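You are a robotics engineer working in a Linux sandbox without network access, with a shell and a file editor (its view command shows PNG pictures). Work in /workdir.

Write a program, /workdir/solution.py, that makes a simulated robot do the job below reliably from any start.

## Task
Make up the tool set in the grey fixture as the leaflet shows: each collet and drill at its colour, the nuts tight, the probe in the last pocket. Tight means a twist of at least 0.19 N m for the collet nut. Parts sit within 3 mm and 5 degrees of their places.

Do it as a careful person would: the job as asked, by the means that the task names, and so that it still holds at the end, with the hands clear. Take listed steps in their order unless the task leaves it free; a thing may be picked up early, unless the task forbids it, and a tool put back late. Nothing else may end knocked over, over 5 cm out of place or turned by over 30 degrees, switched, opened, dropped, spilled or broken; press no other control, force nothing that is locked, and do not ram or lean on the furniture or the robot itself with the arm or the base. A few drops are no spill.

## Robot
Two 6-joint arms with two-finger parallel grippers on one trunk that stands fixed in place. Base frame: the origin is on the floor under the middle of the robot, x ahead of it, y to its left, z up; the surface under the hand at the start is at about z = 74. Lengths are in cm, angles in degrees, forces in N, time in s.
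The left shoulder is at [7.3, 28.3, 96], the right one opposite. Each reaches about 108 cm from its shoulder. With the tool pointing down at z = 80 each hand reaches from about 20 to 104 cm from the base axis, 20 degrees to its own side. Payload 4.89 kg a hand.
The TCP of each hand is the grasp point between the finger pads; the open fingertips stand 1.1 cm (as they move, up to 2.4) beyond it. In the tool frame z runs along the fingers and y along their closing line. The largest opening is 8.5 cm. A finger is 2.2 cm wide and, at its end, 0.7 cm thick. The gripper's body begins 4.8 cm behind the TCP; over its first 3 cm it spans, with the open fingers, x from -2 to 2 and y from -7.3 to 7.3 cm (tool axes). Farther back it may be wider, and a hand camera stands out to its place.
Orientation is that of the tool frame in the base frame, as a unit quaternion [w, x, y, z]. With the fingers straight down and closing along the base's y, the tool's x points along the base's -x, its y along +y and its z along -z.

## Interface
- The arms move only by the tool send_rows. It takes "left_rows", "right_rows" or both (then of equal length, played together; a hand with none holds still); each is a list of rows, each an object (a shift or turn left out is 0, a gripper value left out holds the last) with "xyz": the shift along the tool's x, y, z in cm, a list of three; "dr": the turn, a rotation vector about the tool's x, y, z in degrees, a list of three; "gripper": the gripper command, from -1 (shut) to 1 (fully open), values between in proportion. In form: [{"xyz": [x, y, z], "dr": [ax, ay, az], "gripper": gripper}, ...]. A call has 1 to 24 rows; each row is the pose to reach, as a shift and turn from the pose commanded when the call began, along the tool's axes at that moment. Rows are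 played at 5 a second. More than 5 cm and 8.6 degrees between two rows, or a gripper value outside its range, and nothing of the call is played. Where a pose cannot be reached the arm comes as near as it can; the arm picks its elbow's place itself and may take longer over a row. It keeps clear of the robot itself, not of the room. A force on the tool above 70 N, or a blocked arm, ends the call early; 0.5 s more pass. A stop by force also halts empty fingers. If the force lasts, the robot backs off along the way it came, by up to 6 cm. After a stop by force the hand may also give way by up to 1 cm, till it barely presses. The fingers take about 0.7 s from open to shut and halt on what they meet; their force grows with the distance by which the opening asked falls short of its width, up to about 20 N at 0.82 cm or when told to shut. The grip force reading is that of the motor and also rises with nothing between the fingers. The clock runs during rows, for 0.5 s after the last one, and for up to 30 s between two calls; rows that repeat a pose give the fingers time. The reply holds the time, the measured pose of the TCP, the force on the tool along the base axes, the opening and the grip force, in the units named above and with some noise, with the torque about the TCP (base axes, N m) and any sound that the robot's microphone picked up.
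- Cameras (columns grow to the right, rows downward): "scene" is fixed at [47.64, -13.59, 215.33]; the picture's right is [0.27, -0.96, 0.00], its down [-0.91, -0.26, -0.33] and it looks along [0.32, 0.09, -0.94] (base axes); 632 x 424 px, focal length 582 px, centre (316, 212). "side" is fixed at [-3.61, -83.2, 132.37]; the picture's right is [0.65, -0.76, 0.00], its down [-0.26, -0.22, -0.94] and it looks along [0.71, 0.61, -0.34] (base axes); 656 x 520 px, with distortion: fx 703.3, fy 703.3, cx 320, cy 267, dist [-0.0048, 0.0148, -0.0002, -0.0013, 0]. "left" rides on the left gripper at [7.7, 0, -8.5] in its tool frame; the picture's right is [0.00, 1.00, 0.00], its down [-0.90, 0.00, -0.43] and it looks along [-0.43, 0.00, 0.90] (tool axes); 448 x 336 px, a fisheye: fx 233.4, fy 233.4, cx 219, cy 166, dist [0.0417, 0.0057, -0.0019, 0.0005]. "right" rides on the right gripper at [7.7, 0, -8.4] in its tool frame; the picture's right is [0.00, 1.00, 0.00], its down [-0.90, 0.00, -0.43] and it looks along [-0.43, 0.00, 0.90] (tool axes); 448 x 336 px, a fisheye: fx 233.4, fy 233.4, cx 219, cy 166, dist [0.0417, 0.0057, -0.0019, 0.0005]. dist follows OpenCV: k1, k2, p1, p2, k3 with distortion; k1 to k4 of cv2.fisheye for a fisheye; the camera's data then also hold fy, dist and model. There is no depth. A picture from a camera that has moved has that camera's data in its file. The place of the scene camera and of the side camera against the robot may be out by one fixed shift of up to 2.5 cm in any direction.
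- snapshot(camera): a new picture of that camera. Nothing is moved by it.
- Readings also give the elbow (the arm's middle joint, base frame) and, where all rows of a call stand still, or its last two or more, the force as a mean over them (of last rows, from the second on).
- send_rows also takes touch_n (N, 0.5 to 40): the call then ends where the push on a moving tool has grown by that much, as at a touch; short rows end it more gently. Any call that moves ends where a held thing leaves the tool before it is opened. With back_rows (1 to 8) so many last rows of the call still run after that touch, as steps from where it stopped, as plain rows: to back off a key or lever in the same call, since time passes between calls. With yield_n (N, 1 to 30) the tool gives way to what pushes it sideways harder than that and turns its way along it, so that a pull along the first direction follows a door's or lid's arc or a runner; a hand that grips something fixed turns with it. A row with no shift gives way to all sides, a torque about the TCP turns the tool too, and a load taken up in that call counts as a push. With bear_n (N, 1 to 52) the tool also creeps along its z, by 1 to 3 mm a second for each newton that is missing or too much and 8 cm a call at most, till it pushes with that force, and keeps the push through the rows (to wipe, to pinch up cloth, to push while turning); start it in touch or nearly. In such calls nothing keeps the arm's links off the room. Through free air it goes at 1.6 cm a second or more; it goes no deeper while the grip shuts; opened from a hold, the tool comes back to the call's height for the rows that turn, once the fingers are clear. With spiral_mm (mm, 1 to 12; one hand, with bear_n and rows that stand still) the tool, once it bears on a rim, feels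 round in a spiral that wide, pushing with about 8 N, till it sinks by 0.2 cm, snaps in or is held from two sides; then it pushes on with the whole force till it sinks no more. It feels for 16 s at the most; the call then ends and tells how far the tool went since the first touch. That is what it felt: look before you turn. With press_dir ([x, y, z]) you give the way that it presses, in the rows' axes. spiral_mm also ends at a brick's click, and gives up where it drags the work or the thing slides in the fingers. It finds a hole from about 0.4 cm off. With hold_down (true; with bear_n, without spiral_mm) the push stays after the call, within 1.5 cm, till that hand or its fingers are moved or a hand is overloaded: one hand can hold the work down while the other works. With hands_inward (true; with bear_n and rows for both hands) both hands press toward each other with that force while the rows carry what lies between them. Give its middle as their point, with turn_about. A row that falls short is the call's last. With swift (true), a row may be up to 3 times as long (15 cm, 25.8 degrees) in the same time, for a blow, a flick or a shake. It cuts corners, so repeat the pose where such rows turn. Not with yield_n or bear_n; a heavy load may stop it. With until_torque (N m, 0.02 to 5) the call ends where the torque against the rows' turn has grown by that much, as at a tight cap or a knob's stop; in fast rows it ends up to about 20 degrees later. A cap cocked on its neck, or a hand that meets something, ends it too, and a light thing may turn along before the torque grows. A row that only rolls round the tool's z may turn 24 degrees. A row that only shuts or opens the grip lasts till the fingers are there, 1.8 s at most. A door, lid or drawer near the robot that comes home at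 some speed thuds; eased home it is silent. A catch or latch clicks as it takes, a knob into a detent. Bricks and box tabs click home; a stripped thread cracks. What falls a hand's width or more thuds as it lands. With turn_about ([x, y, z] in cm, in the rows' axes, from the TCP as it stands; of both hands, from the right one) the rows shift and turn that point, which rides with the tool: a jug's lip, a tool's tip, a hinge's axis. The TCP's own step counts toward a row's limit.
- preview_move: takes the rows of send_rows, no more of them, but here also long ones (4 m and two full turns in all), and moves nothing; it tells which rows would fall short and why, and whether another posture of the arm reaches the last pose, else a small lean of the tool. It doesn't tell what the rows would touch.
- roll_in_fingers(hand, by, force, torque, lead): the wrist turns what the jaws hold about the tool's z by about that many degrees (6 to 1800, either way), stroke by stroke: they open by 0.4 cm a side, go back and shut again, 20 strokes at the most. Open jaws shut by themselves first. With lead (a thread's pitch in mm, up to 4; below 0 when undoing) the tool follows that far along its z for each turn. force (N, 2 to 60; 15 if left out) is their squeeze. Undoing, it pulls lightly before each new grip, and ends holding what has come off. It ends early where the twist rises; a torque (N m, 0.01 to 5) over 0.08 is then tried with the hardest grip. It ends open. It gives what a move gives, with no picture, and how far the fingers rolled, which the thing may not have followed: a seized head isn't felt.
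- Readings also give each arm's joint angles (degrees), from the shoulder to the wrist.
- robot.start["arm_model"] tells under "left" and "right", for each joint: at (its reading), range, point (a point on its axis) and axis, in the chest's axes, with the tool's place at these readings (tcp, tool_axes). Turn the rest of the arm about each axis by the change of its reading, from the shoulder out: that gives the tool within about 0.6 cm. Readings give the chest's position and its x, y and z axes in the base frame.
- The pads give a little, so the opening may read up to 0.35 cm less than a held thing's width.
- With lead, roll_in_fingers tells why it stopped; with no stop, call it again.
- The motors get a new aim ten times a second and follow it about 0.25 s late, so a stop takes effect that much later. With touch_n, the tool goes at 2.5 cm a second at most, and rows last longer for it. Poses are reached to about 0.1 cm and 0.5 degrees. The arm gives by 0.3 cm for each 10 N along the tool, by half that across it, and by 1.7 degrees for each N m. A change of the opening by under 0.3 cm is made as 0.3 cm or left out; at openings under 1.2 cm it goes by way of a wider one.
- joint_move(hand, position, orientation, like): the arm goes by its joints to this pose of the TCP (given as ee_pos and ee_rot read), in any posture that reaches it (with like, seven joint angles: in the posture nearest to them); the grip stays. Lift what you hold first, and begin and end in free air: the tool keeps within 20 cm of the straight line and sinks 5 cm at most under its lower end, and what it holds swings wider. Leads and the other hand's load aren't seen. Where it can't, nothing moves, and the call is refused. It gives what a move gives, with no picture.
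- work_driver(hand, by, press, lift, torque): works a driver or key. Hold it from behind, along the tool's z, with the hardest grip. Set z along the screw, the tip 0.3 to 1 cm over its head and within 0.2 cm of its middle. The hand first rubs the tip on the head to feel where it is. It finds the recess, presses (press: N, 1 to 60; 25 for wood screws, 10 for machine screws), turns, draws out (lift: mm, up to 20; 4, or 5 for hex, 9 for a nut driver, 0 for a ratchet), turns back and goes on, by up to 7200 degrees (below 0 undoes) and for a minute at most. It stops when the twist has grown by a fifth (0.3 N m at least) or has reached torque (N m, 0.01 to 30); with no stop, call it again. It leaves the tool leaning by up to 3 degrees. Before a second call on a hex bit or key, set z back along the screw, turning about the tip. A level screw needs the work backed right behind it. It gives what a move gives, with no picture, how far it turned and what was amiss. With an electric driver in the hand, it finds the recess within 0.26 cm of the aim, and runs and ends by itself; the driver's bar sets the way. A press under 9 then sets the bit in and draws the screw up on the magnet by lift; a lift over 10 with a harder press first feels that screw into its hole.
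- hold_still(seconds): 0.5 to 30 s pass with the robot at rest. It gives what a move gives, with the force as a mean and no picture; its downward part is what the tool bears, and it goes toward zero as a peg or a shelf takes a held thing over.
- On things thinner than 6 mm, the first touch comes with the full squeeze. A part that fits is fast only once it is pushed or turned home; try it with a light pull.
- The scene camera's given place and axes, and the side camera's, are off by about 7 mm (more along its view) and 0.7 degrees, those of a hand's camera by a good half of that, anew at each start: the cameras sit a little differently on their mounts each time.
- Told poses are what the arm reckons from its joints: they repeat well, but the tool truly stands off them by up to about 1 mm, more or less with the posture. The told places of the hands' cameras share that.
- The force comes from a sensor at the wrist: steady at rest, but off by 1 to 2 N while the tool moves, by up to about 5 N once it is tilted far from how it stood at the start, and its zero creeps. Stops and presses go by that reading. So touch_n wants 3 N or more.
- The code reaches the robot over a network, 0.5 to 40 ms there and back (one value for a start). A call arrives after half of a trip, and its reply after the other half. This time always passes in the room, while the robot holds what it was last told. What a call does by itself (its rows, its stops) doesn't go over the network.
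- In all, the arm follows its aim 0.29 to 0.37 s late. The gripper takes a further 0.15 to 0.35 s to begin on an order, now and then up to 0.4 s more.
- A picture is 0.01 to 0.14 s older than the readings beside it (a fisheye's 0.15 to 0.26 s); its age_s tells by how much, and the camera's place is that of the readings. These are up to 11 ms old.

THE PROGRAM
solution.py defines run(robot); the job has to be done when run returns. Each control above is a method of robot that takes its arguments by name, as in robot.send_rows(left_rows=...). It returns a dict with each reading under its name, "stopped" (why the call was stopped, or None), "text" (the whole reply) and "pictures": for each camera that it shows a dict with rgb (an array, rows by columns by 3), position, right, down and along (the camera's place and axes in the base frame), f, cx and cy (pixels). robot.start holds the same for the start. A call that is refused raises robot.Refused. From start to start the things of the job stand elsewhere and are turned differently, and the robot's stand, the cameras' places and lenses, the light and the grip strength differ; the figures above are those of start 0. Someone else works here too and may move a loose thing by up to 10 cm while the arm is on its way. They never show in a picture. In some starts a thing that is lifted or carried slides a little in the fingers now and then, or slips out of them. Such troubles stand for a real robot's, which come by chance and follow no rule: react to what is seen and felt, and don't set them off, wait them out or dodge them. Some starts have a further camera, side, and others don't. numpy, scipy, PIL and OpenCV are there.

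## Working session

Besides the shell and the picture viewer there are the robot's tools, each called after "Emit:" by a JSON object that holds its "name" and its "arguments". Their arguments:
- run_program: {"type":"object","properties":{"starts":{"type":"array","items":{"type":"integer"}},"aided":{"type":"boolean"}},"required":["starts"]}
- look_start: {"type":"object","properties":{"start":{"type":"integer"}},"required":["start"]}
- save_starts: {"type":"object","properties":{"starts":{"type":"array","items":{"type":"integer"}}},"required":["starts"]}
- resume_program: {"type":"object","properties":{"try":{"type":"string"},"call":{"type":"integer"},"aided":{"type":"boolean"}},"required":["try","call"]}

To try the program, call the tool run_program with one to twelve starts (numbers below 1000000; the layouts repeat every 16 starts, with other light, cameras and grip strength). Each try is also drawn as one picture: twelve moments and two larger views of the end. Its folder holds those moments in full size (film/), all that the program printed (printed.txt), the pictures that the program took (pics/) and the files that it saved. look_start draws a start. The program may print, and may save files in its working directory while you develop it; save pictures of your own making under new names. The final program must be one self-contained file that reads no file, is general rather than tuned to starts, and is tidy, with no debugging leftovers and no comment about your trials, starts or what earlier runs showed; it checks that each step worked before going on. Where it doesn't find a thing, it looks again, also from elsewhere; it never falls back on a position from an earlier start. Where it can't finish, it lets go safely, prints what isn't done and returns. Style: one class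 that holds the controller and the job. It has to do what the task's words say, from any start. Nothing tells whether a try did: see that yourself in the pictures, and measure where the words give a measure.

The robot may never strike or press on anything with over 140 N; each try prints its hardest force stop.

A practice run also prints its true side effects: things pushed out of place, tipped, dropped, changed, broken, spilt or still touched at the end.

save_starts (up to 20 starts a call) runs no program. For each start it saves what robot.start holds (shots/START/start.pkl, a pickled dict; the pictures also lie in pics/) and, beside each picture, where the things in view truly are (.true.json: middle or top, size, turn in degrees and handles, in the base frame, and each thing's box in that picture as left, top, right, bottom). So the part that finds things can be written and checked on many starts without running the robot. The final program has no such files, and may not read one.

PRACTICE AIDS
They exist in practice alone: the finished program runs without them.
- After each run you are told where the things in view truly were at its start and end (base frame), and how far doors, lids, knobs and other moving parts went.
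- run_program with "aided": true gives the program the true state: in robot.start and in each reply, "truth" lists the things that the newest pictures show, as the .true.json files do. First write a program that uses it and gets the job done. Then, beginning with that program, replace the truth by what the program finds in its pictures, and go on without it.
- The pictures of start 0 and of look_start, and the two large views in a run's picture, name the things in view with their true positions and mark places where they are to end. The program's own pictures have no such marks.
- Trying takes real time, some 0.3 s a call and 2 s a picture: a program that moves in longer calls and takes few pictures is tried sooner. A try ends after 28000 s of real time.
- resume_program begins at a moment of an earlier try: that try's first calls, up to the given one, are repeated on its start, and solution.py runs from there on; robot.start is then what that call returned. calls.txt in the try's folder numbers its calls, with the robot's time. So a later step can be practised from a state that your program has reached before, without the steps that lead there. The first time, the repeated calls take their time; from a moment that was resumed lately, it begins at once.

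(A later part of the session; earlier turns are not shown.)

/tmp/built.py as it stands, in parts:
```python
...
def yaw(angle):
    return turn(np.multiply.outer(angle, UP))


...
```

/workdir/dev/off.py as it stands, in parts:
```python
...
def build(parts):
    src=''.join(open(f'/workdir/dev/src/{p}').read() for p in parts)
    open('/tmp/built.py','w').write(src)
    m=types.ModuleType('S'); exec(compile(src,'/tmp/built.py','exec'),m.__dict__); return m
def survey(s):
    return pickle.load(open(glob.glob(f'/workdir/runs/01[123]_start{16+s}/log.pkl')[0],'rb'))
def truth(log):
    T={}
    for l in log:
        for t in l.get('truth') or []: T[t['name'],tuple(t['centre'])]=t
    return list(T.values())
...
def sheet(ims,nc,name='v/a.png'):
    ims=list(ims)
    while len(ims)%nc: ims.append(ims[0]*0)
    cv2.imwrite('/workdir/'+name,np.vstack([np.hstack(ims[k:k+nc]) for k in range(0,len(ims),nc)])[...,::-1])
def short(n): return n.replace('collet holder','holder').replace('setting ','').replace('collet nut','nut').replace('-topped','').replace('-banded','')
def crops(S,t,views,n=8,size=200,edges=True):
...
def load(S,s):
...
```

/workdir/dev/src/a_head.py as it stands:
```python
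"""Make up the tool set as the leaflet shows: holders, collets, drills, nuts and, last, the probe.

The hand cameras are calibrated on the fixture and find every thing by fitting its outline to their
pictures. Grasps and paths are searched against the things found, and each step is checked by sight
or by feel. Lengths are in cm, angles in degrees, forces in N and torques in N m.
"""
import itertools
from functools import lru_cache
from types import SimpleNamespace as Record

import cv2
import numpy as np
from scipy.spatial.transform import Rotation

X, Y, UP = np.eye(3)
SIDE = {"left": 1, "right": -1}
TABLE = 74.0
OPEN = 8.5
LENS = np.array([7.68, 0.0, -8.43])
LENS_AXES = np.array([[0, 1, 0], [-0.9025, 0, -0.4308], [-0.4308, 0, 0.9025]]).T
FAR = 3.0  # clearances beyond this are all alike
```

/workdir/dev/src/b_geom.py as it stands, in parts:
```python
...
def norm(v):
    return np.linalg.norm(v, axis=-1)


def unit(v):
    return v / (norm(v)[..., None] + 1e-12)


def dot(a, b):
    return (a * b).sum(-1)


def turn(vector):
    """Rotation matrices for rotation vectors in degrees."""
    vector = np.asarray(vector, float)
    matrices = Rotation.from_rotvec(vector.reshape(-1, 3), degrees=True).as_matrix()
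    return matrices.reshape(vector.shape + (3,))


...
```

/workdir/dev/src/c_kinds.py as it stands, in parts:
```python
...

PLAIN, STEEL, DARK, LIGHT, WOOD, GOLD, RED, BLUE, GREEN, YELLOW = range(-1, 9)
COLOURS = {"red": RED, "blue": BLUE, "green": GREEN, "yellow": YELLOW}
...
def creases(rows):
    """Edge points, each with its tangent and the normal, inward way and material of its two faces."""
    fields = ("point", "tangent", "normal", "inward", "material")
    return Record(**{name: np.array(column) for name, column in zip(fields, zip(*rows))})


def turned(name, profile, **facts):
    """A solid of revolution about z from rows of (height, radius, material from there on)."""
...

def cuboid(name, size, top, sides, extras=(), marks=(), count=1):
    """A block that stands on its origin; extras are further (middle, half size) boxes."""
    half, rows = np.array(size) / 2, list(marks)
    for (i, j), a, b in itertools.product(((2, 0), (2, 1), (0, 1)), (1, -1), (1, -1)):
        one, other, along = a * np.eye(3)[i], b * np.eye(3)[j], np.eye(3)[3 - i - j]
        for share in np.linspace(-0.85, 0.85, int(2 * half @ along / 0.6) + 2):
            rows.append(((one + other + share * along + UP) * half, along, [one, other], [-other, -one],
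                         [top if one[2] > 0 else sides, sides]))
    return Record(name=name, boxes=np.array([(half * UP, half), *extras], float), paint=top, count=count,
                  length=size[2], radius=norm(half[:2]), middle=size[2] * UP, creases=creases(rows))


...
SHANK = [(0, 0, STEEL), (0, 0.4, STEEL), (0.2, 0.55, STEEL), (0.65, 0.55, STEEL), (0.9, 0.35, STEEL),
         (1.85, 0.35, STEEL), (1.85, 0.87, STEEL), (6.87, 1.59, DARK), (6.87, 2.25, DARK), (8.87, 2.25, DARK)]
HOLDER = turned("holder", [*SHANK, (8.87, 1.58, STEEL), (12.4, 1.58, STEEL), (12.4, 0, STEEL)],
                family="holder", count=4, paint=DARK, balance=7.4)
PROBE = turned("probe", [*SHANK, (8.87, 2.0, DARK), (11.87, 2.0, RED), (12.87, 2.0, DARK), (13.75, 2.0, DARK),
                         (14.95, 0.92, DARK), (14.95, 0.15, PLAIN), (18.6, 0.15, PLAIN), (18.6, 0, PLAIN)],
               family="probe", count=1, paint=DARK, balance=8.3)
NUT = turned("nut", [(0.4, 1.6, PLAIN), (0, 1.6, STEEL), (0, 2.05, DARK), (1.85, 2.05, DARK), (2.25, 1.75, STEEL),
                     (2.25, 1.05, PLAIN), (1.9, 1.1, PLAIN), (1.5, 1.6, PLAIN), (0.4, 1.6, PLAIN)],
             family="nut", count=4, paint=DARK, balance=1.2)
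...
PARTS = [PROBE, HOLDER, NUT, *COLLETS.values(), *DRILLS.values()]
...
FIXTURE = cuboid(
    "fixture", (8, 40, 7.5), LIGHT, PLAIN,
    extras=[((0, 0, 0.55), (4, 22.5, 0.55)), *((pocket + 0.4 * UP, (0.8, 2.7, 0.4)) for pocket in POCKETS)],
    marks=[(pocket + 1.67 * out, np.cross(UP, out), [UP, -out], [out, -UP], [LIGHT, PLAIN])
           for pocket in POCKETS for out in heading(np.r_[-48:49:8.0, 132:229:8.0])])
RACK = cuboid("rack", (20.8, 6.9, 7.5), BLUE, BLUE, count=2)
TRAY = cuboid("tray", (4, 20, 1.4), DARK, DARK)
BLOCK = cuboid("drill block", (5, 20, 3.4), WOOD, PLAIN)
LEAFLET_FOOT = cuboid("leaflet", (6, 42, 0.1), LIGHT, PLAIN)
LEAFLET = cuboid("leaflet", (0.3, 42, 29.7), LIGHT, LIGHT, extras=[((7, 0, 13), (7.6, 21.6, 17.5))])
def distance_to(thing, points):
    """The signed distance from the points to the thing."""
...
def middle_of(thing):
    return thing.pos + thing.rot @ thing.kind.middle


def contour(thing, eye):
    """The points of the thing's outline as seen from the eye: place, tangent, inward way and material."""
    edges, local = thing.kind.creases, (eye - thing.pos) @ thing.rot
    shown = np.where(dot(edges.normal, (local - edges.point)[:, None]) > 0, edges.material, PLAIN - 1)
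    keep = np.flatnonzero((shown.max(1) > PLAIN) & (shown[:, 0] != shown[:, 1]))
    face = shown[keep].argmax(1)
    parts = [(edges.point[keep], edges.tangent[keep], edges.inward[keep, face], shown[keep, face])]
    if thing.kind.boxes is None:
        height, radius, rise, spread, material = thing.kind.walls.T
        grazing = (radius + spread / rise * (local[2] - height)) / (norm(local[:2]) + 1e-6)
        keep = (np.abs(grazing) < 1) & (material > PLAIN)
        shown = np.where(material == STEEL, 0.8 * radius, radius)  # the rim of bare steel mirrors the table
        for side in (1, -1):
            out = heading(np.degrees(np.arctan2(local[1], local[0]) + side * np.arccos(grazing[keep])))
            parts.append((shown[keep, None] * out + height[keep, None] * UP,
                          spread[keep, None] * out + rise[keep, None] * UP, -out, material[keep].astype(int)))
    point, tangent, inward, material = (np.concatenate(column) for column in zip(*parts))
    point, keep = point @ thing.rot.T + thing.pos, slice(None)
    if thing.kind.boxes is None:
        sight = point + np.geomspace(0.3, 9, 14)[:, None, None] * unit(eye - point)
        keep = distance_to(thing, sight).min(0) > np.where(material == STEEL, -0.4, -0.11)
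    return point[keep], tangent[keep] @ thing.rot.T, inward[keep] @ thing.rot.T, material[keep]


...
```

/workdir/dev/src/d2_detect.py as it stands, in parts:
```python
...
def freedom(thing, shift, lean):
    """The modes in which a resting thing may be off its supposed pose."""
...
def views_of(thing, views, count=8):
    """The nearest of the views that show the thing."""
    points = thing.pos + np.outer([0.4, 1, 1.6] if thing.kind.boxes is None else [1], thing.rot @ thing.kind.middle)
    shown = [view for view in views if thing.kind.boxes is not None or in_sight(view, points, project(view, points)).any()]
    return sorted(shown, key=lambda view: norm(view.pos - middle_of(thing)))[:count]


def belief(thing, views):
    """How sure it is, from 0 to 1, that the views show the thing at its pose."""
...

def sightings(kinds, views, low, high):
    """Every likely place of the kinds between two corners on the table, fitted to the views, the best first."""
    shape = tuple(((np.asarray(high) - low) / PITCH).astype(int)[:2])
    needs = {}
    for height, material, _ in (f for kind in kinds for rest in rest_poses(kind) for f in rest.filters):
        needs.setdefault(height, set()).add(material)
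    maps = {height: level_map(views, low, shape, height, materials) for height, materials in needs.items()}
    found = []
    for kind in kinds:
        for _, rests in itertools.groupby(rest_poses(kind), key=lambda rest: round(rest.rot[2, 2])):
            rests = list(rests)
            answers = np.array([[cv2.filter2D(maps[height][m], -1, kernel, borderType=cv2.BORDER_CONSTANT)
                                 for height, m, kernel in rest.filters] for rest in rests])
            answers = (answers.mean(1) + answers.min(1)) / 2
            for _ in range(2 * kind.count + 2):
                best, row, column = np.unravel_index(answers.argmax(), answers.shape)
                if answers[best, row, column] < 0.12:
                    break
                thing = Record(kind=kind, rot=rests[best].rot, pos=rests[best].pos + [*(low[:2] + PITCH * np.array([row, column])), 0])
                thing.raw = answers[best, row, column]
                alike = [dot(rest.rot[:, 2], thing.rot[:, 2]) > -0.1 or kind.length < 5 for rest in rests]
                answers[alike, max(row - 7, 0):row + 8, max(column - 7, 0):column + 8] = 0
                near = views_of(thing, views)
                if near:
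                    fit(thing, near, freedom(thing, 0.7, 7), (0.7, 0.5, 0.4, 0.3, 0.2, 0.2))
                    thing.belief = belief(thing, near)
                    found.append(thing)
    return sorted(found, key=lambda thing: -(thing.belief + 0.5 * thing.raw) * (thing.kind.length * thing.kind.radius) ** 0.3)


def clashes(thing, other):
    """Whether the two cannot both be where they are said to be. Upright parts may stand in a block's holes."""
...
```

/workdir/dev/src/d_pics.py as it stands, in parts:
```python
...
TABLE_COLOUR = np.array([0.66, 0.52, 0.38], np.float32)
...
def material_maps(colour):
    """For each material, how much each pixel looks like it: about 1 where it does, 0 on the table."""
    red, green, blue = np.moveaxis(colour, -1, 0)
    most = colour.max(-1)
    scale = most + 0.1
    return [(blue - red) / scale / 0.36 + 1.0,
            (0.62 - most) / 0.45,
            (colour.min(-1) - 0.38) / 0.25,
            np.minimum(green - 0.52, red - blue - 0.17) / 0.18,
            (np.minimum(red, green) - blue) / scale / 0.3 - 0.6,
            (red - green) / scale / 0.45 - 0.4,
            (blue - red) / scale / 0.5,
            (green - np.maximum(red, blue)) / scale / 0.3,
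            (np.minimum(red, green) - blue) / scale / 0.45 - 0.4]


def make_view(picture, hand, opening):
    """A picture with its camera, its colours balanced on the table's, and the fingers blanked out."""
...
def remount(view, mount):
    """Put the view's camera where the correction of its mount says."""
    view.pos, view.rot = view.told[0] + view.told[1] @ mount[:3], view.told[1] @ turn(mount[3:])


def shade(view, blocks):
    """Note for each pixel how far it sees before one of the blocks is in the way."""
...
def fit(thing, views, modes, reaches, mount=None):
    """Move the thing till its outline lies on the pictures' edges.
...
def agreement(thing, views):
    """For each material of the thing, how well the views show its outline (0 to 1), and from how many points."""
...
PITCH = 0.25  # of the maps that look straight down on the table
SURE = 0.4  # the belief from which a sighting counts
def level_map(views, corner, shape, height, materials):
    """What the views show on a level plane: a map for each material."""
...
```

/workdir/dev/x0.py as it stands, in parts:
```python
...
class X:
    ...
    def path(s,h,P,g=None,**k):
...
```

```bash
cd /workdir; cat > /tmp/t2.py <<'EOF'
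import sys; sys.path.insert(0,'/workdir/dev')
from off import *
S=build(['a_head.py','b_geom.py','c_kinds.py','d_pics.py','d2_detect.py']); globals().update(vars(S))
for s in eval(sys.argv[1]):
    V,W,T,kinds=load(S,s); F=W[0].pos
    found=sightings([HOLDER,PROBE],V,F-[36,66,0],F+[30,66,0])
    print('layout',s,[ (t['centre'],t.get('tilt')) for t in T if ('holder' in t['name'] or 'probe' in t['name']) and not any(norm(middle_of(w)-t['centre'])<2 for w in W)])
    for t in found:
        if t.belief>0.3: print('   ',t.kind.name,middle_of(t),t.rot[:,2],f'raw {t.raw:.2f} b {t.belief:.2f}',[w.kind.name for w in W if w.kind.boxes is not None and clashes(t,w)])
EOF
python3 /tmp/t2.py "[0,2,11,15]"
```

```text
layout 0 [([88.2, -27.1, 76.2], 90)]
    probe [103.66 -37.26  75.87] [-0.57 -0.82  0.01] raw 0.36 b 0.69 []
    holder [106.39  30.38  75.96] [ 0.21  0.98 -0.03] raw 0.37 b 0.78 []
    holder [87.36 41.11 76.02] [-0.02 -1.   -0.  ] raw 0.34 b 0.75 []
    holder [107.13  33.68  75.93] [-0.23 -0.97 -0.03] raw 0.32 b 0.71 []
    holder [87.31 37.73 76.04] [ 0.01  1.   -0.03] raw 0.30 b 0.68 []
    holder [94.34 23.91 76.15] [-0.96 -0.27 -0.01] raw 0.28 b 0.68 []
    holder [105.17 -34.87  76.03] [-0.56 -0.83 -0.03] raw 0.31 b 0.64 []
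    holder [103.26 -37.69  75.94] [ 0.56  0.83 -0.02] raw 0.27 b 0.58 []
    holder [61.15 60.79 80.61] [ 0.09 -0.06  0.99] raw 0.50 b 0.34 []
    holder [77.58 12.81 75.32] [-0.19 -0.98 -0.05] raw 0.29 b 0.37 ['tray']
    holder [102.68 -36.83  80.14] [ 0.05 -0.03 -1.  ] raw 0.37 b 0.32 []
    holder [77.56 13.22 75.26] [-0.2   0.98 -0.08] raw 0.25 b 0.36 ['tray']
layout 2 [([90.4, 17.1, 76.2], 90)]
    probe [ 96.51 -41.42  75.94] [0.03 1.   0.01] raw 0.29 b 0.71 []
    holder [ 78.25 -52.03  76.06] [ 0.71  0.7  -0.02] raw 0.36 b 0.78 []
    holder [83.54 34.93 76.04] [-0.9   0.44 -0.01] raw 0.38 b 0.76 []
    holder [80.52 36.42 76.08] [ 0.9  -0.44 -0.02] raw 0.33 b 0.67 []
    holder [ 80.65 -49.7   75.97] [-0.72 -0.69 -0.  ] raw 0.31 b 0.67 []
    holder [63.49 22.5  75.99] [-0.45 -0.89 -0.01] raw 0.28 b 0.67 []
    holder [ 96.39 -44.25  76.01] [ 0.05  1.   -0.06] raw 0.32 b 0.64 []
    holder [ 96.54 -40.9   75.89] [-0.05 -1.    0.03] raw 0.29 b 0.56 []
    holder [61.75 56.07 80.68] [ 0.04 -0.11  0.99] raw 0.46 b 0.37 []
    holder [ 90.61 -24.07  80.55] [0.1  0.02 0.99] raw 0.44 b 0.31 ['fixture']
    holder [77.96 -0.05 75.24] [-0.18  0.98 -0.11] raw 0.28 b 0.37 ['tray']
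    holder [77.21  3.58 75.25] [ 0.21 -0.97 -0.09] raw 0.26 b 0.36 ['tray']
    holder [77.19  8.45 75.44] [ 0.2  -0.97 -0.13] raw 0.28 b 0.33 ['tray']
layout 11 [([66.9, 31.4, 76.2], 90)]
    holder [99.05 37.97 76.07] [ 0.69 -0.72 -0.  ] raw 0.34 b 0.77 []
    holder [ 81.36 -45.21  76.04] [ 0.51 -0.86 -0.01] raw 0.34 b 0.76 []
    holder [85.06 40.03 76.16] [-1.    0.06 -0.01] raw 0.33 b 0.75 []
    holder [101.4   35.55  76.07] [-0.7   0.71 -0.04] raw 0.27 b 0.69 []
    holder [ 83.05 -48.13  76.07] [-0.5   0.87 -0.03] raw 0.29 b 0.66 []
    holder [81.7  40.25 76.16] [ 1.   -0.06 -0.03] raw 0.30 b 0.63 []
    probe [ 91.47 -27.27  76.03] [-1.    0.02 -0.01] raw 0.18 b 0.59 []
    holder [61.85 60.9  80.6 ] [-0.05  0.02  1.  ] raw 0.42 b 0.35 []
    holder [77.81 13.25 75.38] [-0.21 -0.98 -0.  ] raw 0.29 b 0.35 ['tray']
    holder [77.02  9.89 75.45] [ 0.2   0.98 -0.07] raw 0.26 b 0.34 ['tray']
    holder [77.01  8.72 75.47] [ 0.2  -0.98 -0.09] raw 0.26 b 0.34 ['tray']
    holder [77.79  5.18 75.47] [-0.18  0.98 -0.12] raw 0.29 b 0.32 ['tray']
layout 15 [([68.1, 35.0, 76.2], 90), ([77.9, 49.4, 80.2], 0)]
    probe [103.65 -25.08  76.  ] [ 0.56  0.83 -0.  ] raw 0.32 b 0.73 []
    holder [84.78 50.87 76.06] [ 1.    0.03 -0.02] raw 0.35 b 0.79 []
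    holder [ 73.84 -21.43  76.17] [-0.6  -0.8  -0.04] raw 0.31 b 0.67 []
    holder [88.15 50.99 76.02] [-1.   -0.03 -0.02] raw 0.32 b 0.65 []
    holder [102.04 -27.41  76.1 ] [ 0.57  0.82 -0.05] raw 0.28 b 0.63 []
    holder [ 71.81 -24.11  76.09] [ 0.61  0.79 -0.01] raw 0.27 b 0.59 []
    holder [66.8  70.56 80.61] [ 0.01 -0.04  1.  ] raw 0.47 b 0.31 []
    holder [82.18 15.05 75.32] [ 0.22  0.97 -0.04] raw 0.31 b 0.32 ['tray']
    holder [82.13 23.91 75.41] [ 0.21 -0.98 -0.05] raw 0.29 b 0.32 ['tray']
```

```bash
cd /workdir; cat > /tmp/t3.py <<'EOF'
import sys; sys.path.insert(0,'/workdir/dev')
from off import *
S=build(['a_head.py','b_geom.py','c_kinds.py','d_pics.py','d2_detect.py']); globals().update(vars(S))
ims=[]
for s,c,k in [(4,[85,39.1,80.6],HOLDER),(8,[77.4,34.1,80.5],HOLDER),(15,[77.9,49.4,80.2],HOLDER),(8,[80.6,-33.1,83.9],PROBE),(3,[83.4,-54,76.6],PROBE)]:
    V,W,T,kinds=load(S,s)
    t=Record(kind=k,pos=np.array(c)-k.middle,rot=np.eye(3))
    ims+=crops(S,t,V,6,220,edges=False)
sheet(ims,6)
EOF
python3 /tmp/t3.py
```

```text
(no output)
```

View /workdir/v/a.png

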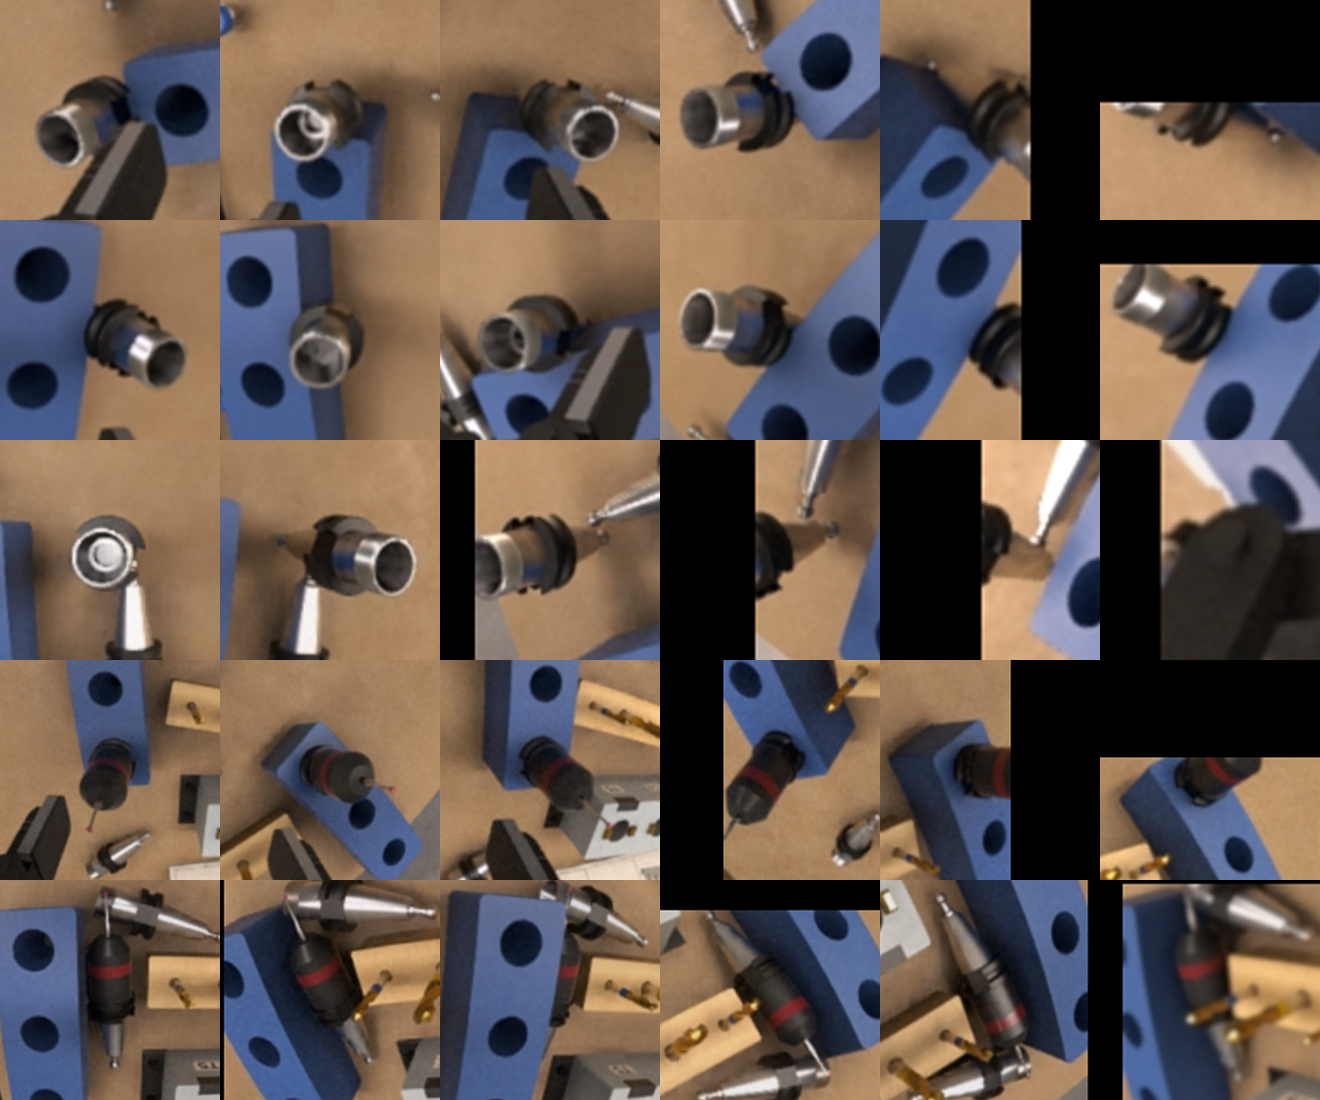

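```bash
cd /workdir; python3 - <<'EOF'
import re
p='dev/src/c_kinds.py'; s=open(p).read()
s=s.replace('''HOLDER = turned("holder", [*SHANK, (8.87, 1.58, STEEL), (12.4, 1.58, STEEL), (12.4, 0, STEEL)],
                family="holder", count=4, paint=DARK, balance=7.4)''','''HOLDER = turned("holder", [*SHANK, (8.87, 1.58, STEEL), (12.4, 1.58, LIGHT), (12.4, 1.27, PLAIN), (9.6, 0.85, PLAIN),
                           (9.6, 0, PLAIN)], family="holder", count=4, paint=DARK, balance=7.4)''')
open(p,'w').write(s)
EOF
cat > /tmp/t3.py <<'EOF'
import sys; sys.path.insert(0,'/workdir/dev')
from off import *
S=build(['a_head.py','b_geom.py','c_kinds.py','d_pics.py','d2_detect.py']); globals().update(vars(S))
ims=[]
for s,c,k in [(4,[85,39.1,80.6],HOLDER),(8,[77.4,34.1,80.5],HOLDER),(15,[77.9,49.4,80.2],HOLDER),(8,[80.6,-33.1,83.9],PROBE)]:
    V,W,T,kinds=load(S,s)
    t=Record(kind=k,pos=np.array(c)-k.middle+[.3,.2,0],rot=np.eye(3))
    near=views_of(t,V); fit(t,near,freedom(t,.7,7),(.7,.7,.5,.4,.3,.2,.2)); print(c,middle_of(t),t.rot[:,2],belief(t,near),agreement(t,near))
    ims+=crops(S,t,V,5,220)
V,W,T,kinds=load(S,0)
for t in W:
    if t.kind is HOLDER:
        near=views_of(t,V); fit(t,near,freedom(t,.7,7),(.7,.7,.5,.4,.3,.2,.2)); print(middle_of(t),t.rot[:,2],belief(t,near),agreement(t,near))
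        u=t
ims+=crops(S,u,V,5,220)
sheet(ims,5)
EOF
python3 /tmp/t3.py
```

```text
[85, 39.1, 80.6] [85.06 39.16 80.42] [-0.16  0.02  0.99] 0.6029675020044869 (array([0.21, 0.71, 0.53, 0.  , 0.  , 0.  , 0.  , 0.  , 0.  ]), array([427., 347., 229.,   0.,   0.,   0.,   0.,   0.,   0.]))
[77.4, 34.1, 80.5] [77.37 34.13 80.37] [0.01 0.17 0.98] 0.5391325325187485 (array([0.45, 0.74, 0.35, 0.  , 0.  , 0.  , 0.  , 0.  , 0.  ]), array([208., 356., 258.,   0.,   0.,   0.,   0.,   0.,   0.]))
[77.9, 49.4, 80.2] [77.93 49.36 80.06] [0.01 0.01 1.  ] 0.6803020784412892 (array([0.23, 0.66, 0.75, 0.  , 0.  , 0.  , 0.  , 0.  , 0.  ]), array([338., 267., 139.,   0.,   0.,   0.,   0.,   0.,   0.]))
[80.6, -33.1, 83.9] [ 80.49 -33.11  83.56] [-0.    0.02  1.  ] 0.6587668791988556 (array([0.46, 0.72, 0.  , 0.  , 0.  , 0.6 , 0.  , 0.  , 0.  ]), array([  3., 545.,   0.,   0.,   0., 248.,   0.,   0.,   0.]))
[106.4   30.39  75.92] [ 0.2   0.98 -0.03] 0.7839870272202433 (array([0.58, 0.93, 0.  , 0.  , 0.  , 0.  , 0.  , 0.  , 0.  ]), array([726., 441.,   0.,   0.,   0.,   0.,   0.,   0.,   0.]))
[87.37 41.1  76.  ] [-0.02 -1.    0.  ] 0.5055919709498105 (array([0.56, 0.92, 0.05, 0.  , 0.  , 0.  , 0.  , 0.  , 0.  ]), array([528., 273.,  97.,   0.,   0.,   0.,   0.,   0.,   0.]))
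[94.33 23.91 76.17] [-0.96 -0.27 -0.01] 0.46833686755060683 (array([0.57, 0.76, 0.11, 0.  , 0.  , 0.  , 0.  , 0.  , 0.  ]), array([812., 378., 190.,   0.,   0.,   0.,   0.,   0.,   0.]))
```

View /workdir/v/a.png

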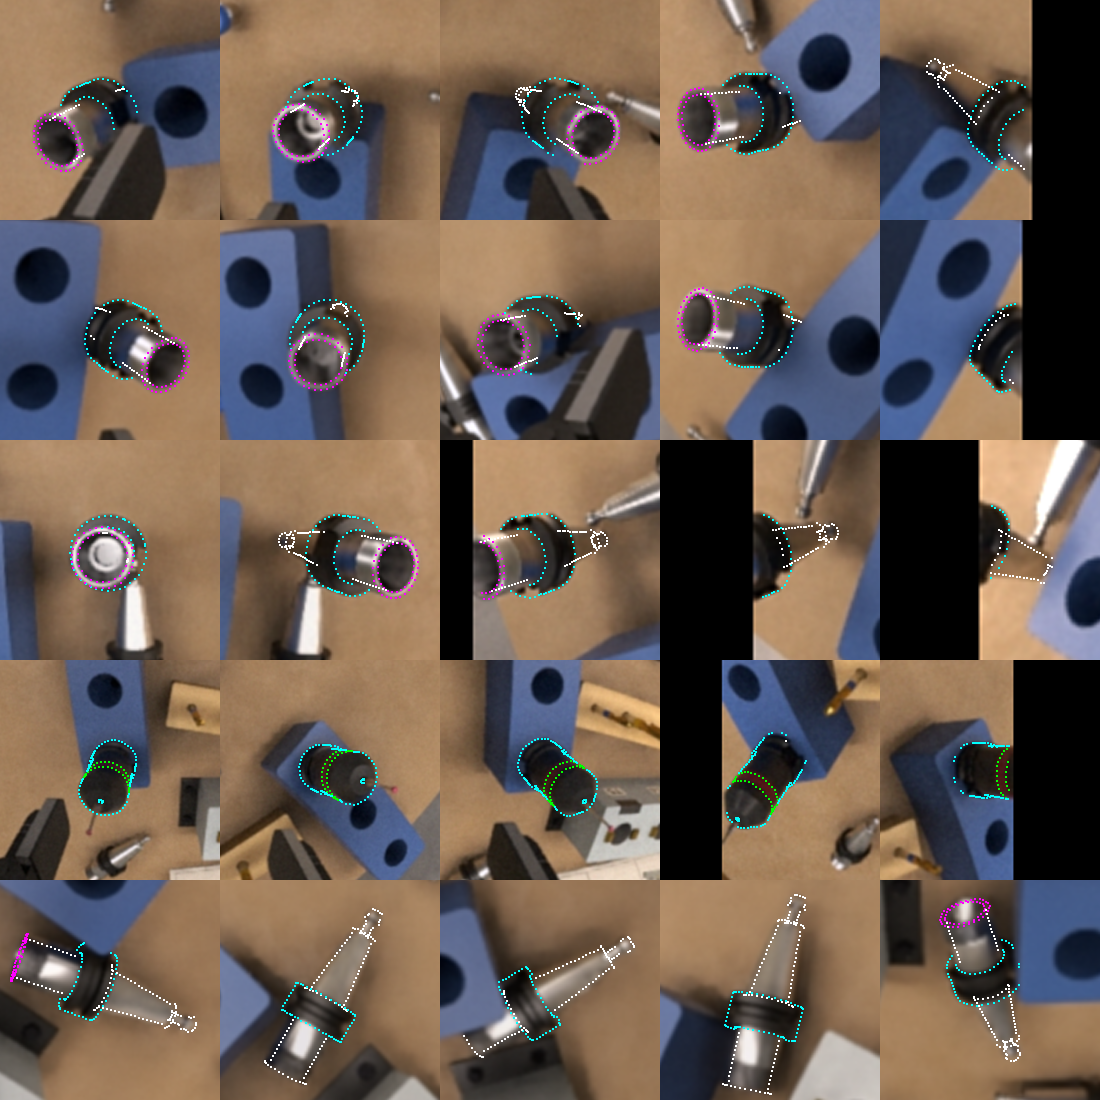

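```bash
cd /workdir; python3 - <<'EOF'
p='dev/src/c_kinds.py'; s=open(p).read()
s=s.replace('''        keep = distance_to(thing, sight).min(0) > np.where(material == STEEL, -0.4, -0.11)
''','''        keep = distance_to(thing, sight).min(0) > np.where(material == STEEL, -0.4, -0.11)
        keep &= (material != LIGHT) | (thing.rot[2, 2] > 0.7)  # steel shines white only where it faces up
''')
open(p,'w').write(s)
EOF
cat > /tmp/t4.py <<'EOF'
import sys; sys.path.insert(0,'/workdir/dev')
from off import *
S=build(['a_head.py','b_geom.py','c_kinds.py','d_pics.py','d2_detect.py']); globals().update(vars(S))
E=[]
for s in range(0,16,2):
    V,W,T,kinds=load(S,s)
    o=f'{s} '
    for hand in SIDE:
        Vh=[v for v in V if v.hand==hand]; m=np.zeros(6)
        for v in Vh: remount(v,m)
        fx=Record(kind=FIXTURE,pos=W[0].pos+[.5,-.4,0],rot=np.eye(3))
        fit(fx,Vh,np.diag([1,1,0,0,0,2.]),[1.5,1,.7,.5,.3,.2,.2,.2],m)
        o+=f'{hand} {fx.pos[:2]} m{m} '
        for t in W:
            if t.kind.boxes is None and t.kind.family in('nut','collet','holder'):
                u=Record(kind=t.kind,pos=t.pos.copy(),rot=t.rot.copy()); near=views_of(u,Vh)
                if len(near)<3: continue
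                fit(u,near,np.diag([1,1,1,5,5,0.]) if abs(u.rot[2,2])>.9 else np.diag([1,1,1,5,5,5.]),(.5,.3,.2,.2))
                c=[np.array(q['centre']) for q in T if short(q['name'])==t.kind.name]
                c=min(c,key=lambda c:norm(c-middle_of(u)))
                if norm(c-middle_of(u))<1.5: E.append((t.kind.name,middle_of(u)-c))
    print(o)
for n in sorted({e[0] for e in E}):
    e=np.array([x[1] for x in E if x[0]==n]); print(n,len(e),e.mean(0),e.std(0))
EOF
python3 /tmp/t4.py; cat shots/0/*scene*.true.json 2>/dev/null | head -c 600; ls shots | head -3
```

```text
0 left [89.88 -3.1 ] m[ 0.14 -0.05 -0.58 -0.09 -0.12  0.37] right [89.92 -2.98] m[ 0.03 -0.09  0.09  0.43 -0.15  0.1 ] 
2 left [90.07 -8.08] m[ 0.21 -0.21  0.49 -0.34 -0.27 -0.01] right [90.01 -7.93] m[ 0.14 -0.41  0.82 -0.24 -0.14  0.31] 
4 left [94.99  2.09] m[ 0.19  0.22  0.05 -0.26  0.02  0.  ] right [94.99  2.1 ] m[-0.04  0.14  0.49  0.    0.16 -0.24] 
6 left [89.99 -2.97] m[ 0.51 -0.1  -0.55  0.13  0.23  0.12] right [89.95 -3.01] m[-0.34  0.16 -0.48 -0.11  0.03 -0.11] 
8 left [90.06 -3.01] m[-0.16  0.09 -0.57  0.51  0.02 -0.18] right [89.85 -2.98] m[-0.04 -0.05  0.08  0.34 -0.01  0.09] 
10 left [90.04 -3.11] m[ 0.02 -0.    0.47 -0.01  0.42 -0.33] right [90.05 -3.02] m[ 0.1  -0.1  -0.76 -0.23 -0.03 -0.21] 
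12 left [90.1  -3.07] m[-0.24 -0.03  0.47  0.17  0.01  0.01] right [89.92 -2.94] m[-0.04 -0.04  0.76  0.29 -0.22 -0.46] 
14 left [ 90.04 -13.04] m[ 0.    0.02  0.03  0.42 -0.14 -0.3 ] right [ 89.96 -12.99] m[ 0.05 -0.23  0.54  0.3   0.11 -0.2 ] 
blue collet 12 [0.   0.02 0.11] [0.09 0.09 0.06]
green collet 16 [-0.02  0.04  0.15] [0.07 0.09 0.06]
holder 32 [ 0.02  0.02 -0.18] [0.1  0.11 0.07]
nut 48 [-0.    0.02 -0.  ] [0.07 0.07 0.07]
red collet 16 [-0.03  0.03  0.18] [0.1  0.12 0.07]
yellow collet 15 [0.01 0.05 0.24] [0.08 0.17 0.13]
0
1
10
```

```bash
cd /workdir; python3 - <<'EOF'
p='dev/src/d2_detect.py'; s=open(p).read()
i=s.index('def sightings('); 
s=s[:i]+'''def clashes(thing, other, slack=0.15):
    """Whether the two cannot both be where they are said to be. Upright parts may stand in a block's holes."""
    if thing.kind.boxes is not None:
        return other.kind.boxes is not None and distance_to(other, thing.pos + 0.5 * UP) < 0
    if thing.rot[2, 2] > 0.97 and thing.kind.family in getattr(other.kind, "holds", ()):
        return False
    core = thing.pos + (0.7 * (thing.kind.spheres[:, :3] - thing.kind.middle) + thing.kind.middle) @ thing.rot.T
    return distance_to(other, core).min() < -slack


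def guesses(rests, maps, corner):
    """The places where the level maps suggest a thing in one of the rest poses, the likeliest first."""
    answers = np.array([[cv2.filter2D(maps[height][material], -1, kernel, borderType=cv2.BORDER_CONSTANT)
                         for height, material, kernel in rest.filters] for rest in rests])
    answers = (answers.mean(1) + answers.min(1)) / 2
    for _ in range(150):
        best, row, column = np.unravel_index(answers.argmax(), answers.shape)
        rest, answer = rests[best], answers[best, row, column]
        if answer < 0.08:
            return
        yield Record(kind=rest.kind, rot=rest.rot, answer=answer,
                     pos=rest.pos + [corner[0] + PITCH * row, corner[1] + PITCH * column, 0])
        alike = [dot(other.rot[:, 2], rest.rot[:, 2]) > -0.1 or rest.kind.length < 5 for other in rests]
        answers[alike, max(row - 7, 0):row + 8, max(column - 7, 0):column + 8] = 0


def streams_of_guesses(kinds, views, low, high):
    """For each kind and each way up, the guesses between two corners on the table."""
    shape = tuple(((np.asarray(high) - low) / PITCH).astype(int)[:2])
    needs = {}
    for height, material, _ in (f for kind in kinds for rest in rest_poses(kind) for f in rest.filters):
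        needs.setdefault(height, set()).add(material)
    maps = {height: level_map(views, low, shape, height, materials) for height, materials in needs.items()}
    return [(kind, guesses(list(rests), maps, low)) for kind in kinds
            for _, rests in itertools.groupby(rest_poses(kind), key=lambda rest: round(rest.rot[2, 2]))]


def search(kinds, views, low, high, known):
    """The things of these kinds that the views show besides the known ones; the surest are settled first."""
    streams, fitted, taken = streams_of_guesses(kinds, views, low, high), [], []

    def missing(kind):
        return sum(other.kind is kind for other in known + taken) < kind.count

    def fits_in(thing, slack):
        return not any(clashes(thing, other, slack) for other in known + taken)

    for least in (0.7, 0.6, 0.5, SURE):
        for kind, stream in streams:
            free = (thing for thing in stream if fits_in(thing, 0.7))
            for thing in itertools.islice(free, (2 * kind.count + 2) * missing(kind)):
                near = views_of(thing, views)
                if near:
                    fit(thing, near, freedom(thing, 0.7, 7), (0.7, 0.6, 0.5, 0.4, 0.3, 0.2, 0.2))
                    thing.belief = belief(thing, near)
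                    fitted.append(thing)
        fitted.sort(key=lambda thing: -(thing.belief + 0.5 * thing.answer) * (thing.kind.length * thing.kind.radius) ** 0.3)
        for thing in fitted:
            rivals = [other for other in fitted if other.belief > SURE and other.kind.length > thing.kind.length
                      and missing(other.kind) and fits_in(other, 0.15) and clashes(thing, other)]
            if thing.belief > least and missing(thing.kind) and fits_in(thing, 0.15) and (least == SURE or not rivals):
                taken.append(thing)
    return taken
'''
open(p,'w').write(s)
p='dev/src/c_kinds.py'; s=open(p).read()
s=s.replace('''def cuboid(name, size, top, sides, extras=(), marks=(), count=1):''','''def cuboid(name, size, top=PLAIN, sides=PLAIN, extras=(), marks=(), count=1, holds=(), floor=0.0):''')
s=s.replace('''    """A block that stands on its origin; extras are further (middle, half size) boxes."""''','''    """A block that stands on its origin; extras are further (middle, half size) boxes.

    The families of parts that it holds stand in its holes, at the height floor.
    """''')
s=s.replace('''length=size[2], radius=norm(half[:2]), middle=size[2] * UP, creases=creases(rows))''','''length=size[2], radius=norm(half[:2]), middle=size[2] * UP, creases=creases(rows),
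                  family="block", holds=holds, floor=floor)''')
s=s.replace('BLUE, BLUE, count=2)','BLUE, BLUE, count=2, holds=("holder", "probe"), floor=0.6)')
s=s.replace('(4, 20, 1.4), DARK, DARK)','(4, 20, 1.4), DARK, DARK, holds=("collet",), floor=0.45)')
s=s.replace('(5, 20, 3.4), WOOD, PLAIN)','(5, 20, 3.4), WOOD, holds=("drill",), floor=0.6)')
s=s.replace("PLAIN, STEEL, DARK, LIGHT, WOOD, GOLD, RED, BLUE, GREEN, YELLOW = range(-1, 9)","PLAIN, STEEL, DARK, LIGHT, WOOD, GOLD, RED, BLUE, GREEN, YELLOW, BARE = range(-1, 10)")
open(p,'w').write(s)
p='dev/src/d_pics.py'; s=open(p).read()
s=s.replace('''(np.minimum(red, green) - blue) / scale / 0.45 - 0.4]''','''(np.minimum(red, green) - blue) / scale / 0.45 - 0.4,
            2 - norm(unit(colour) - unit(TABLE_COLOUR)) / 0.05 - np.maximum(0.3 - most, 0) / 0.05]''')
s=s.replace("about 1 where it does, 0 on the table.","about 1 where it does, 0 or less where not.")
open(p,'w').write(s)
EOF
cat > dev/evaldet.py <<'EOF'
import sys; sys.path.insert(0,'dev')
from off import *
S=build(['a_head.py','b_geom.py','c_kinds.py','d_pics.py','d2_detect.py']); globals().update(vars(S))
for s in eval(sys.argv[1]):
    D=survey(s); t0=time.time()
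    V=[make_view(l['pic'],l['cam'],8.5) for l in D['log'] if l['cam'] in SIDE]
    sc=[make_view(l['pic'],None,8.5) for l in D['log'] if l['cam']=='scene']
    g=next(streams_of_guesses([FIXTURE],sc,np.array([60,-70,0]),[125,70,0])[0][1]); o=f'{s} scene {g.pos[:2]} {g.answer:.2f} '
    g=next(streams_of_guesses([FIXTURE],V,g.pos-[15,35,0],g.pos+[15,35,0])[0][1]); fs=[]
    for hand in SIDE:
        fx=Record(**vars(g)); Vh=[v for v in V if v.hand==hand]
        fit(fx,Vh,np.diag([1,1,0,0,0,2.]),[1.5,1,.7,.5,.3,.2,.2,.2],np.zeros(6)); fs.append(fx)
    fx.pos=(fs[0].pos+fs[1].pos)/2; F=fx.pos; o+=f'{F[:2]} b{belief(fx,V):.2f} '
    for v in V: shade(v,[fx])
    lo,hi=F-[36,66,0],F+[30,66,0]
    K=[fx]; K+=search([RACK,TRAY,BLOCK],V,lo,hi,K)
    t=next(streams_of_guesses([LEAFLET_FOOT],V,lo,hi)[0][1]); fit(t,V,freedom(t,.7,7),(.7,.5,.3)); u=Record(kind=LEAFLET,pos=t.pos-3*t.rot[:,0],rot=t.rot@turn([0,28.6,0])); fit(u,V,freedom(u,1,3),(3,2,1.5,1,.5,.3)); u.belief=belief(u,V); K.append(u)
    for v in V: shade(v,K)
    P=search(PARTS,V,lo,hi,K); T=truth(D['log'])
    o+=f"{time.time()-t0:.0f}s "+' '.join(f'{t.belief:.2f}'[1:] for t in K[1:])+' |'
    for t in T:
        c=[p for p in P if p.kind.name==short(t['name'])]; n=''.join(w[0] for w in short(t['name']).split())
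        p=min(c,key=lambda p:norm(middle_of(p)-t['centre'])) if c else None
        if p is None or norm(middle_of(p)-t['centre'])>2: o+='' if 'drill' in t['name'] else f" MISS:{n}{t['centre']}"; continue
        e=norm(middle_of(p)-t['centre']); dt=np.degrees(np.arccos(p.rot[2,2]))-t.get('tilt',0); p.hit=1
        if 'drill' not in p.kind.name and (e>.45 or abs(dt)>6 or p.belief<.55): o+=f" {n}:e{e:.2f},t{dt:.0f},b{p.belief:.2f}"
    o+=' | '+' '.join(f"FALSE:{p.kind.name}{middle_of(p)}b{p.belief:.2f}" for p in P if not hasattr(p,'hit') and p.kind is not NUT)
    print(o,flush=True)
    pickle.dump([(t.kind.name,t.pos,t.rot) for t in K+P],open(f'dev/world{s}.pkl','wb'))
EOF
export OMP_NUM_THREADS=1 OPENBLAS_NUM_THREADS=1; (python3 dev/evaldet.py "range(8)" > /tmp/o1 2>&1 & python3 dev/evaldet.py "range(8,16)" > /tmp/o2 2>&1; wait); cat /tmp/o1 /tmp/o2
```

```text
0 scene [90.75 -2.  ] 0.65 [89.9  -3.04] b0.89 49s .73 .86 .96 .66 .98 | MISS:h[94.4, 23.9, 76.3] gc:e0.25,t7,b0.69 MISS:h[88.2, -27.1, 76.2] yc:e0.47,t2,b0.59 | FALSE:holder[91.08 22.98 76.13]b0.52
1 scene [95.5   2.25] 0.67 [95.03  1.98] b0.90 36s .71 .85 .94 .65 .98 | MISS:h[96.2, 27.7, 76.1] p:e0.50,t-2,b0.68 MISS:n[70.5, 5.7, 75.1] MISS:n[71.2, -6.2, 75.1] | FALSE:holder[93.43 28.45 76.4 ]b0.43
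2 scene [90.75 -6.5 ] 0.62 [90.04 -8.01] b0.89 28s .98 .70 .69 .55 .98 | MISS:h[90.4, 17.1, 76.2] MISS:n[66.9, -4.6, 75.1] | 
3 scene [ 95.25 -27.75] 0.65 [ 94.95 -27.99] b0.90 27s .71 .84 .91 .64 .97 | MISS:h[76.7, -49.2, 76.2] MISS:p[83.4, -54.0, 76.6] MISS:n[66.9, -31.3, 75.1] | FALSE:holder[ 86.5  -53.98  76.06]b0.45
4 scene [94.75  1.75] 0.61 [94.99  2.09] b0.89 31s .76 .85 .94 .60 .97 | MISS:h[87.3, 51.2, 76.2] MISS:n[69.5, -1.6, 75.1] | FALSE:holder[88.29 54.45 76.06]b0.65
5 scene [90.5   3.75] 0.69 [89.91  1.96] b0.90 25s .88 .95 .67 .61 .96 | yc:e0.43,t5,b0.51 MISS:n[66.4, 4.5, 75.1] MISS:n[66.7, -3.0, 75.1] | 
6 scene [91.5  -2.25] 0.68 [89.97 -2.99] b0.87 28s .77 .90 .65 .57 .93 | MISS:h[82.4, 38.1, 76.0] gc:e0.25,t6,b0.87 yc:e0.20,t8,b0.69 MISS:n[65.5, -6.7, 75.1] | 
7 scene [89. -8.] 0.65 [90.02 -8.05] b0.89 26s .80 .90 .67 .66 .96 | p:e0.40,t0,b0.50 MISS:n[66.5, 9.1, 75.1] MISS:n[68.8, -12.8, 75.1] | 
8 scene [89.75 -2.75] 0.50 [89.95 -2.99] b0.83 43s .70 .82 .96 .52 .93 | h:e0.14,t-0,b0.54 MISS:p[80.6, -33.1, 83.9] | 
9 scene [91.5  -6.75] 0.60 [90.11 -8.  ] b0.91 31s .71 .81 .97 .59 .97 | yc:e0.28,t2,b0.52 MISS:n[64.4, 2.4, 75.1] MISS:n[68.4, -12.5, 75.1] | 
10 scene [87.75 -1.75] 0.65 [90.04 -3.06] b0.88 27s .75 .78 .90 .69 .93 | MISS:h[89.0, 21.6, 76.2] | 
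11 scene [90.25 -1.  ] 0.61 [89.93 -2.98] b0.85 24s .85 .86 .99 .61 .93 | | 
12 scene [92.25 -4.25] 0.63 [90.01 -3.01] b0.90 24s .70 .87 .97 .67 .98 | MISS:n[66.2, 6.7, 75.1] MISS:n[68.9, -9.2, 75.1] | 
13 scene [90.25  9.25] 0.59 [90.02  7.03] b0.89 31s .74 .85 .93 .63 .96 | p:e0.49,t-3,b0.72 MISS:n[67.0, 23.0, 75.1] | 
14 scene [ 90.  -12.5] 0.64 [ 90.   -13.02] b0.89 22s .82 .73 .98 .64 .97 | MISS:h[81.8, -55.4, 76.2] | FALSE:holder[ 78.98 -53.6   75.99]b0.64
15 scene [96.75  5.5 ] 0.62 [95.05  7.01] b0.91 24s .83 .78 .90 .96 .98 | MISS:h[77.9, 49.4, 80.2] MISS:n[71.5, 11.7, 75.1] | FALSE:holder[64.92 69.54 76.07]b0.55
```

```bash
cd /workdir; python3 - <<'EOF'
p='dev/src/d2_detect.py'; s=open(p).read()
i=s.index('def search('); 
s=s[:i]+'''def either_way(thing):
    """A lying part as it is and end for end about its painted zone."""
    kind = thing.kind
    if kind.boxes is not None or abs(thing.rot[2, 2]) > 0.5:
        return [thing]
    mark = np.median(kind.walls[kind.walls[:, 4] == kind.paint, 0])
    return [thing, Record(kind=kind, answer=thing.answer, rot=yaw(180.0) @ thing.rot, pos=thing.pos + 2 * mark * thing.rot[:, 2])]


def search(kinds, views, low, high, known):
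    """The things of these kinds that the views show besides the known ones.

    The guesses are fitted in rounds, and a round skips those that the surest things so far explain.
    """
    streams, fitted, taken = streams_of_guesses(kinds, views, low, high), [], []
    for _ in range(4):
        sure = known + [thing for thing in taken if thing.belief > 0.62]
        for kind, stream in streams:
            missing = kind.count - sum(other.kind is kind for other in sure)
            free = (guess for guess in stream if not any(clashes(guess, other, 0.7) for other in sure))
            for guess in itertools.islice(free, missing + 3 if missing > 0 else 0):
                for thing in either_way(guess):
                    near = views_of(thing, views)
                    if near:
                        fit(thing, near, freedom(thing, 0.7, 7), (0.7, 0.6, 0.5, 0.4, 0.3, 0.2, 0.2))
                        thing.belief = belief(thing, near)
                        fitted.append(thing)
        taken = []
        for thing in sorted(fitted, key=lambda thing: -thing.belief * (thing.kind.length * thing.kind.radius) ** 0.2):
            others = known + taken
            if (thing.belief > SURE and sum(other.kind is thing.kind for other in others) < thing.kind.count
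                    and not any(clashes(thing, other) for other in others)):
                taken.append(thing)
    return taken
'''
open(p,'w').write(s)
EOF
export OMP_NUM_THREADS=1 OPENBLAS_NUM_THREADS=1; (python3 dev/evaldet.py "range(8)" > /tmp/o1 2>&1 & python3 dev/evaldet.py "range(8,16)" > /tmp/o2 2>&1; wait); cat /tmp/o1 /tmp/o2 | sed 's/scene.*b0\.[89][0-9] \([0-9]*s\)/\1/'
```

```text
0 24s .73 .86 .96 .66 .98 | gc:e0.25,t7,b0.70 MISS:h[88.2, -27.1, 76.2] yc:e0.47,t2,b0.59 | 
1 40s .85 .71 .94 .65 .98 | p:e0.50,t-2,b0.68 | 
2 39s .69 .98 .70 .55 .98 | MISS:h[90.4, 17.1, 76.2] | 
3 36s .84 .71 .91 .64 .97 | MISS:h[76.7, -49.2, 76.2] MISS:p[83.4, -54.0, 76.6] n:e0.11,t2,b0.46 | FALSE:holder[ 86.5  -53.98  76.06]b0.45
4 32s .76 .85 .94 .60 .97 | MISS:h[85.0, 39.1, 80.6] | 
5 42s .88 .67 .95 .61 .96 | yc:e0.43,t5,b0.51 n:e0.17,t2,b0.54 | 
6 38s .65 .77 .90 .58 .93 | gc:e0.25,t6,b0.87 yc:e0.22,t9,b0.70 n:e0.01,t1,b0.50 | 
7 35s .80 .67 .66 .90 .96 | p:e0.40,t0,b0.50 | 
8 30s .70 .82 .96 .53 .93 | h:e0.14,t-0,b0.54 MISS:p[80.6, -33.1, 83.9] | 
9 40s .71 .81 .97 .59 .97 | yc:e0.28,t2,b0.52 | 
10 37s .76 .69 .78 .90 .93 | MISS:h[62.4, 20.6, 76.2] MISS:h[89.0, 21.6, 76.2] | 
11 36s .85 .86 .99 .61 .93 | MISS:h[66.9, 31.4, 76.2] | 
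12 30s .87 .70 .97 .67 .98 | MISS:h[65.1, 27.3, 76.2] | FALSE:holder[60.68 60.98 80.24]b0.44
13 41s .74 .85 .93 .63 .96 | MISS:h[67.1, 38.4, 76.2] p:e0.49,t-3,b0.72 | 
14 38s .82 .98 .64 .73 .97 | | 
15 37s .83 .78 .90 .96 .98 | MISS:h[68.1, 35.0, 76.2] MISS:h[77.9, 49.4, 80.2] | FALSE:holder[64.92 69.54 76.07]b0.55
```

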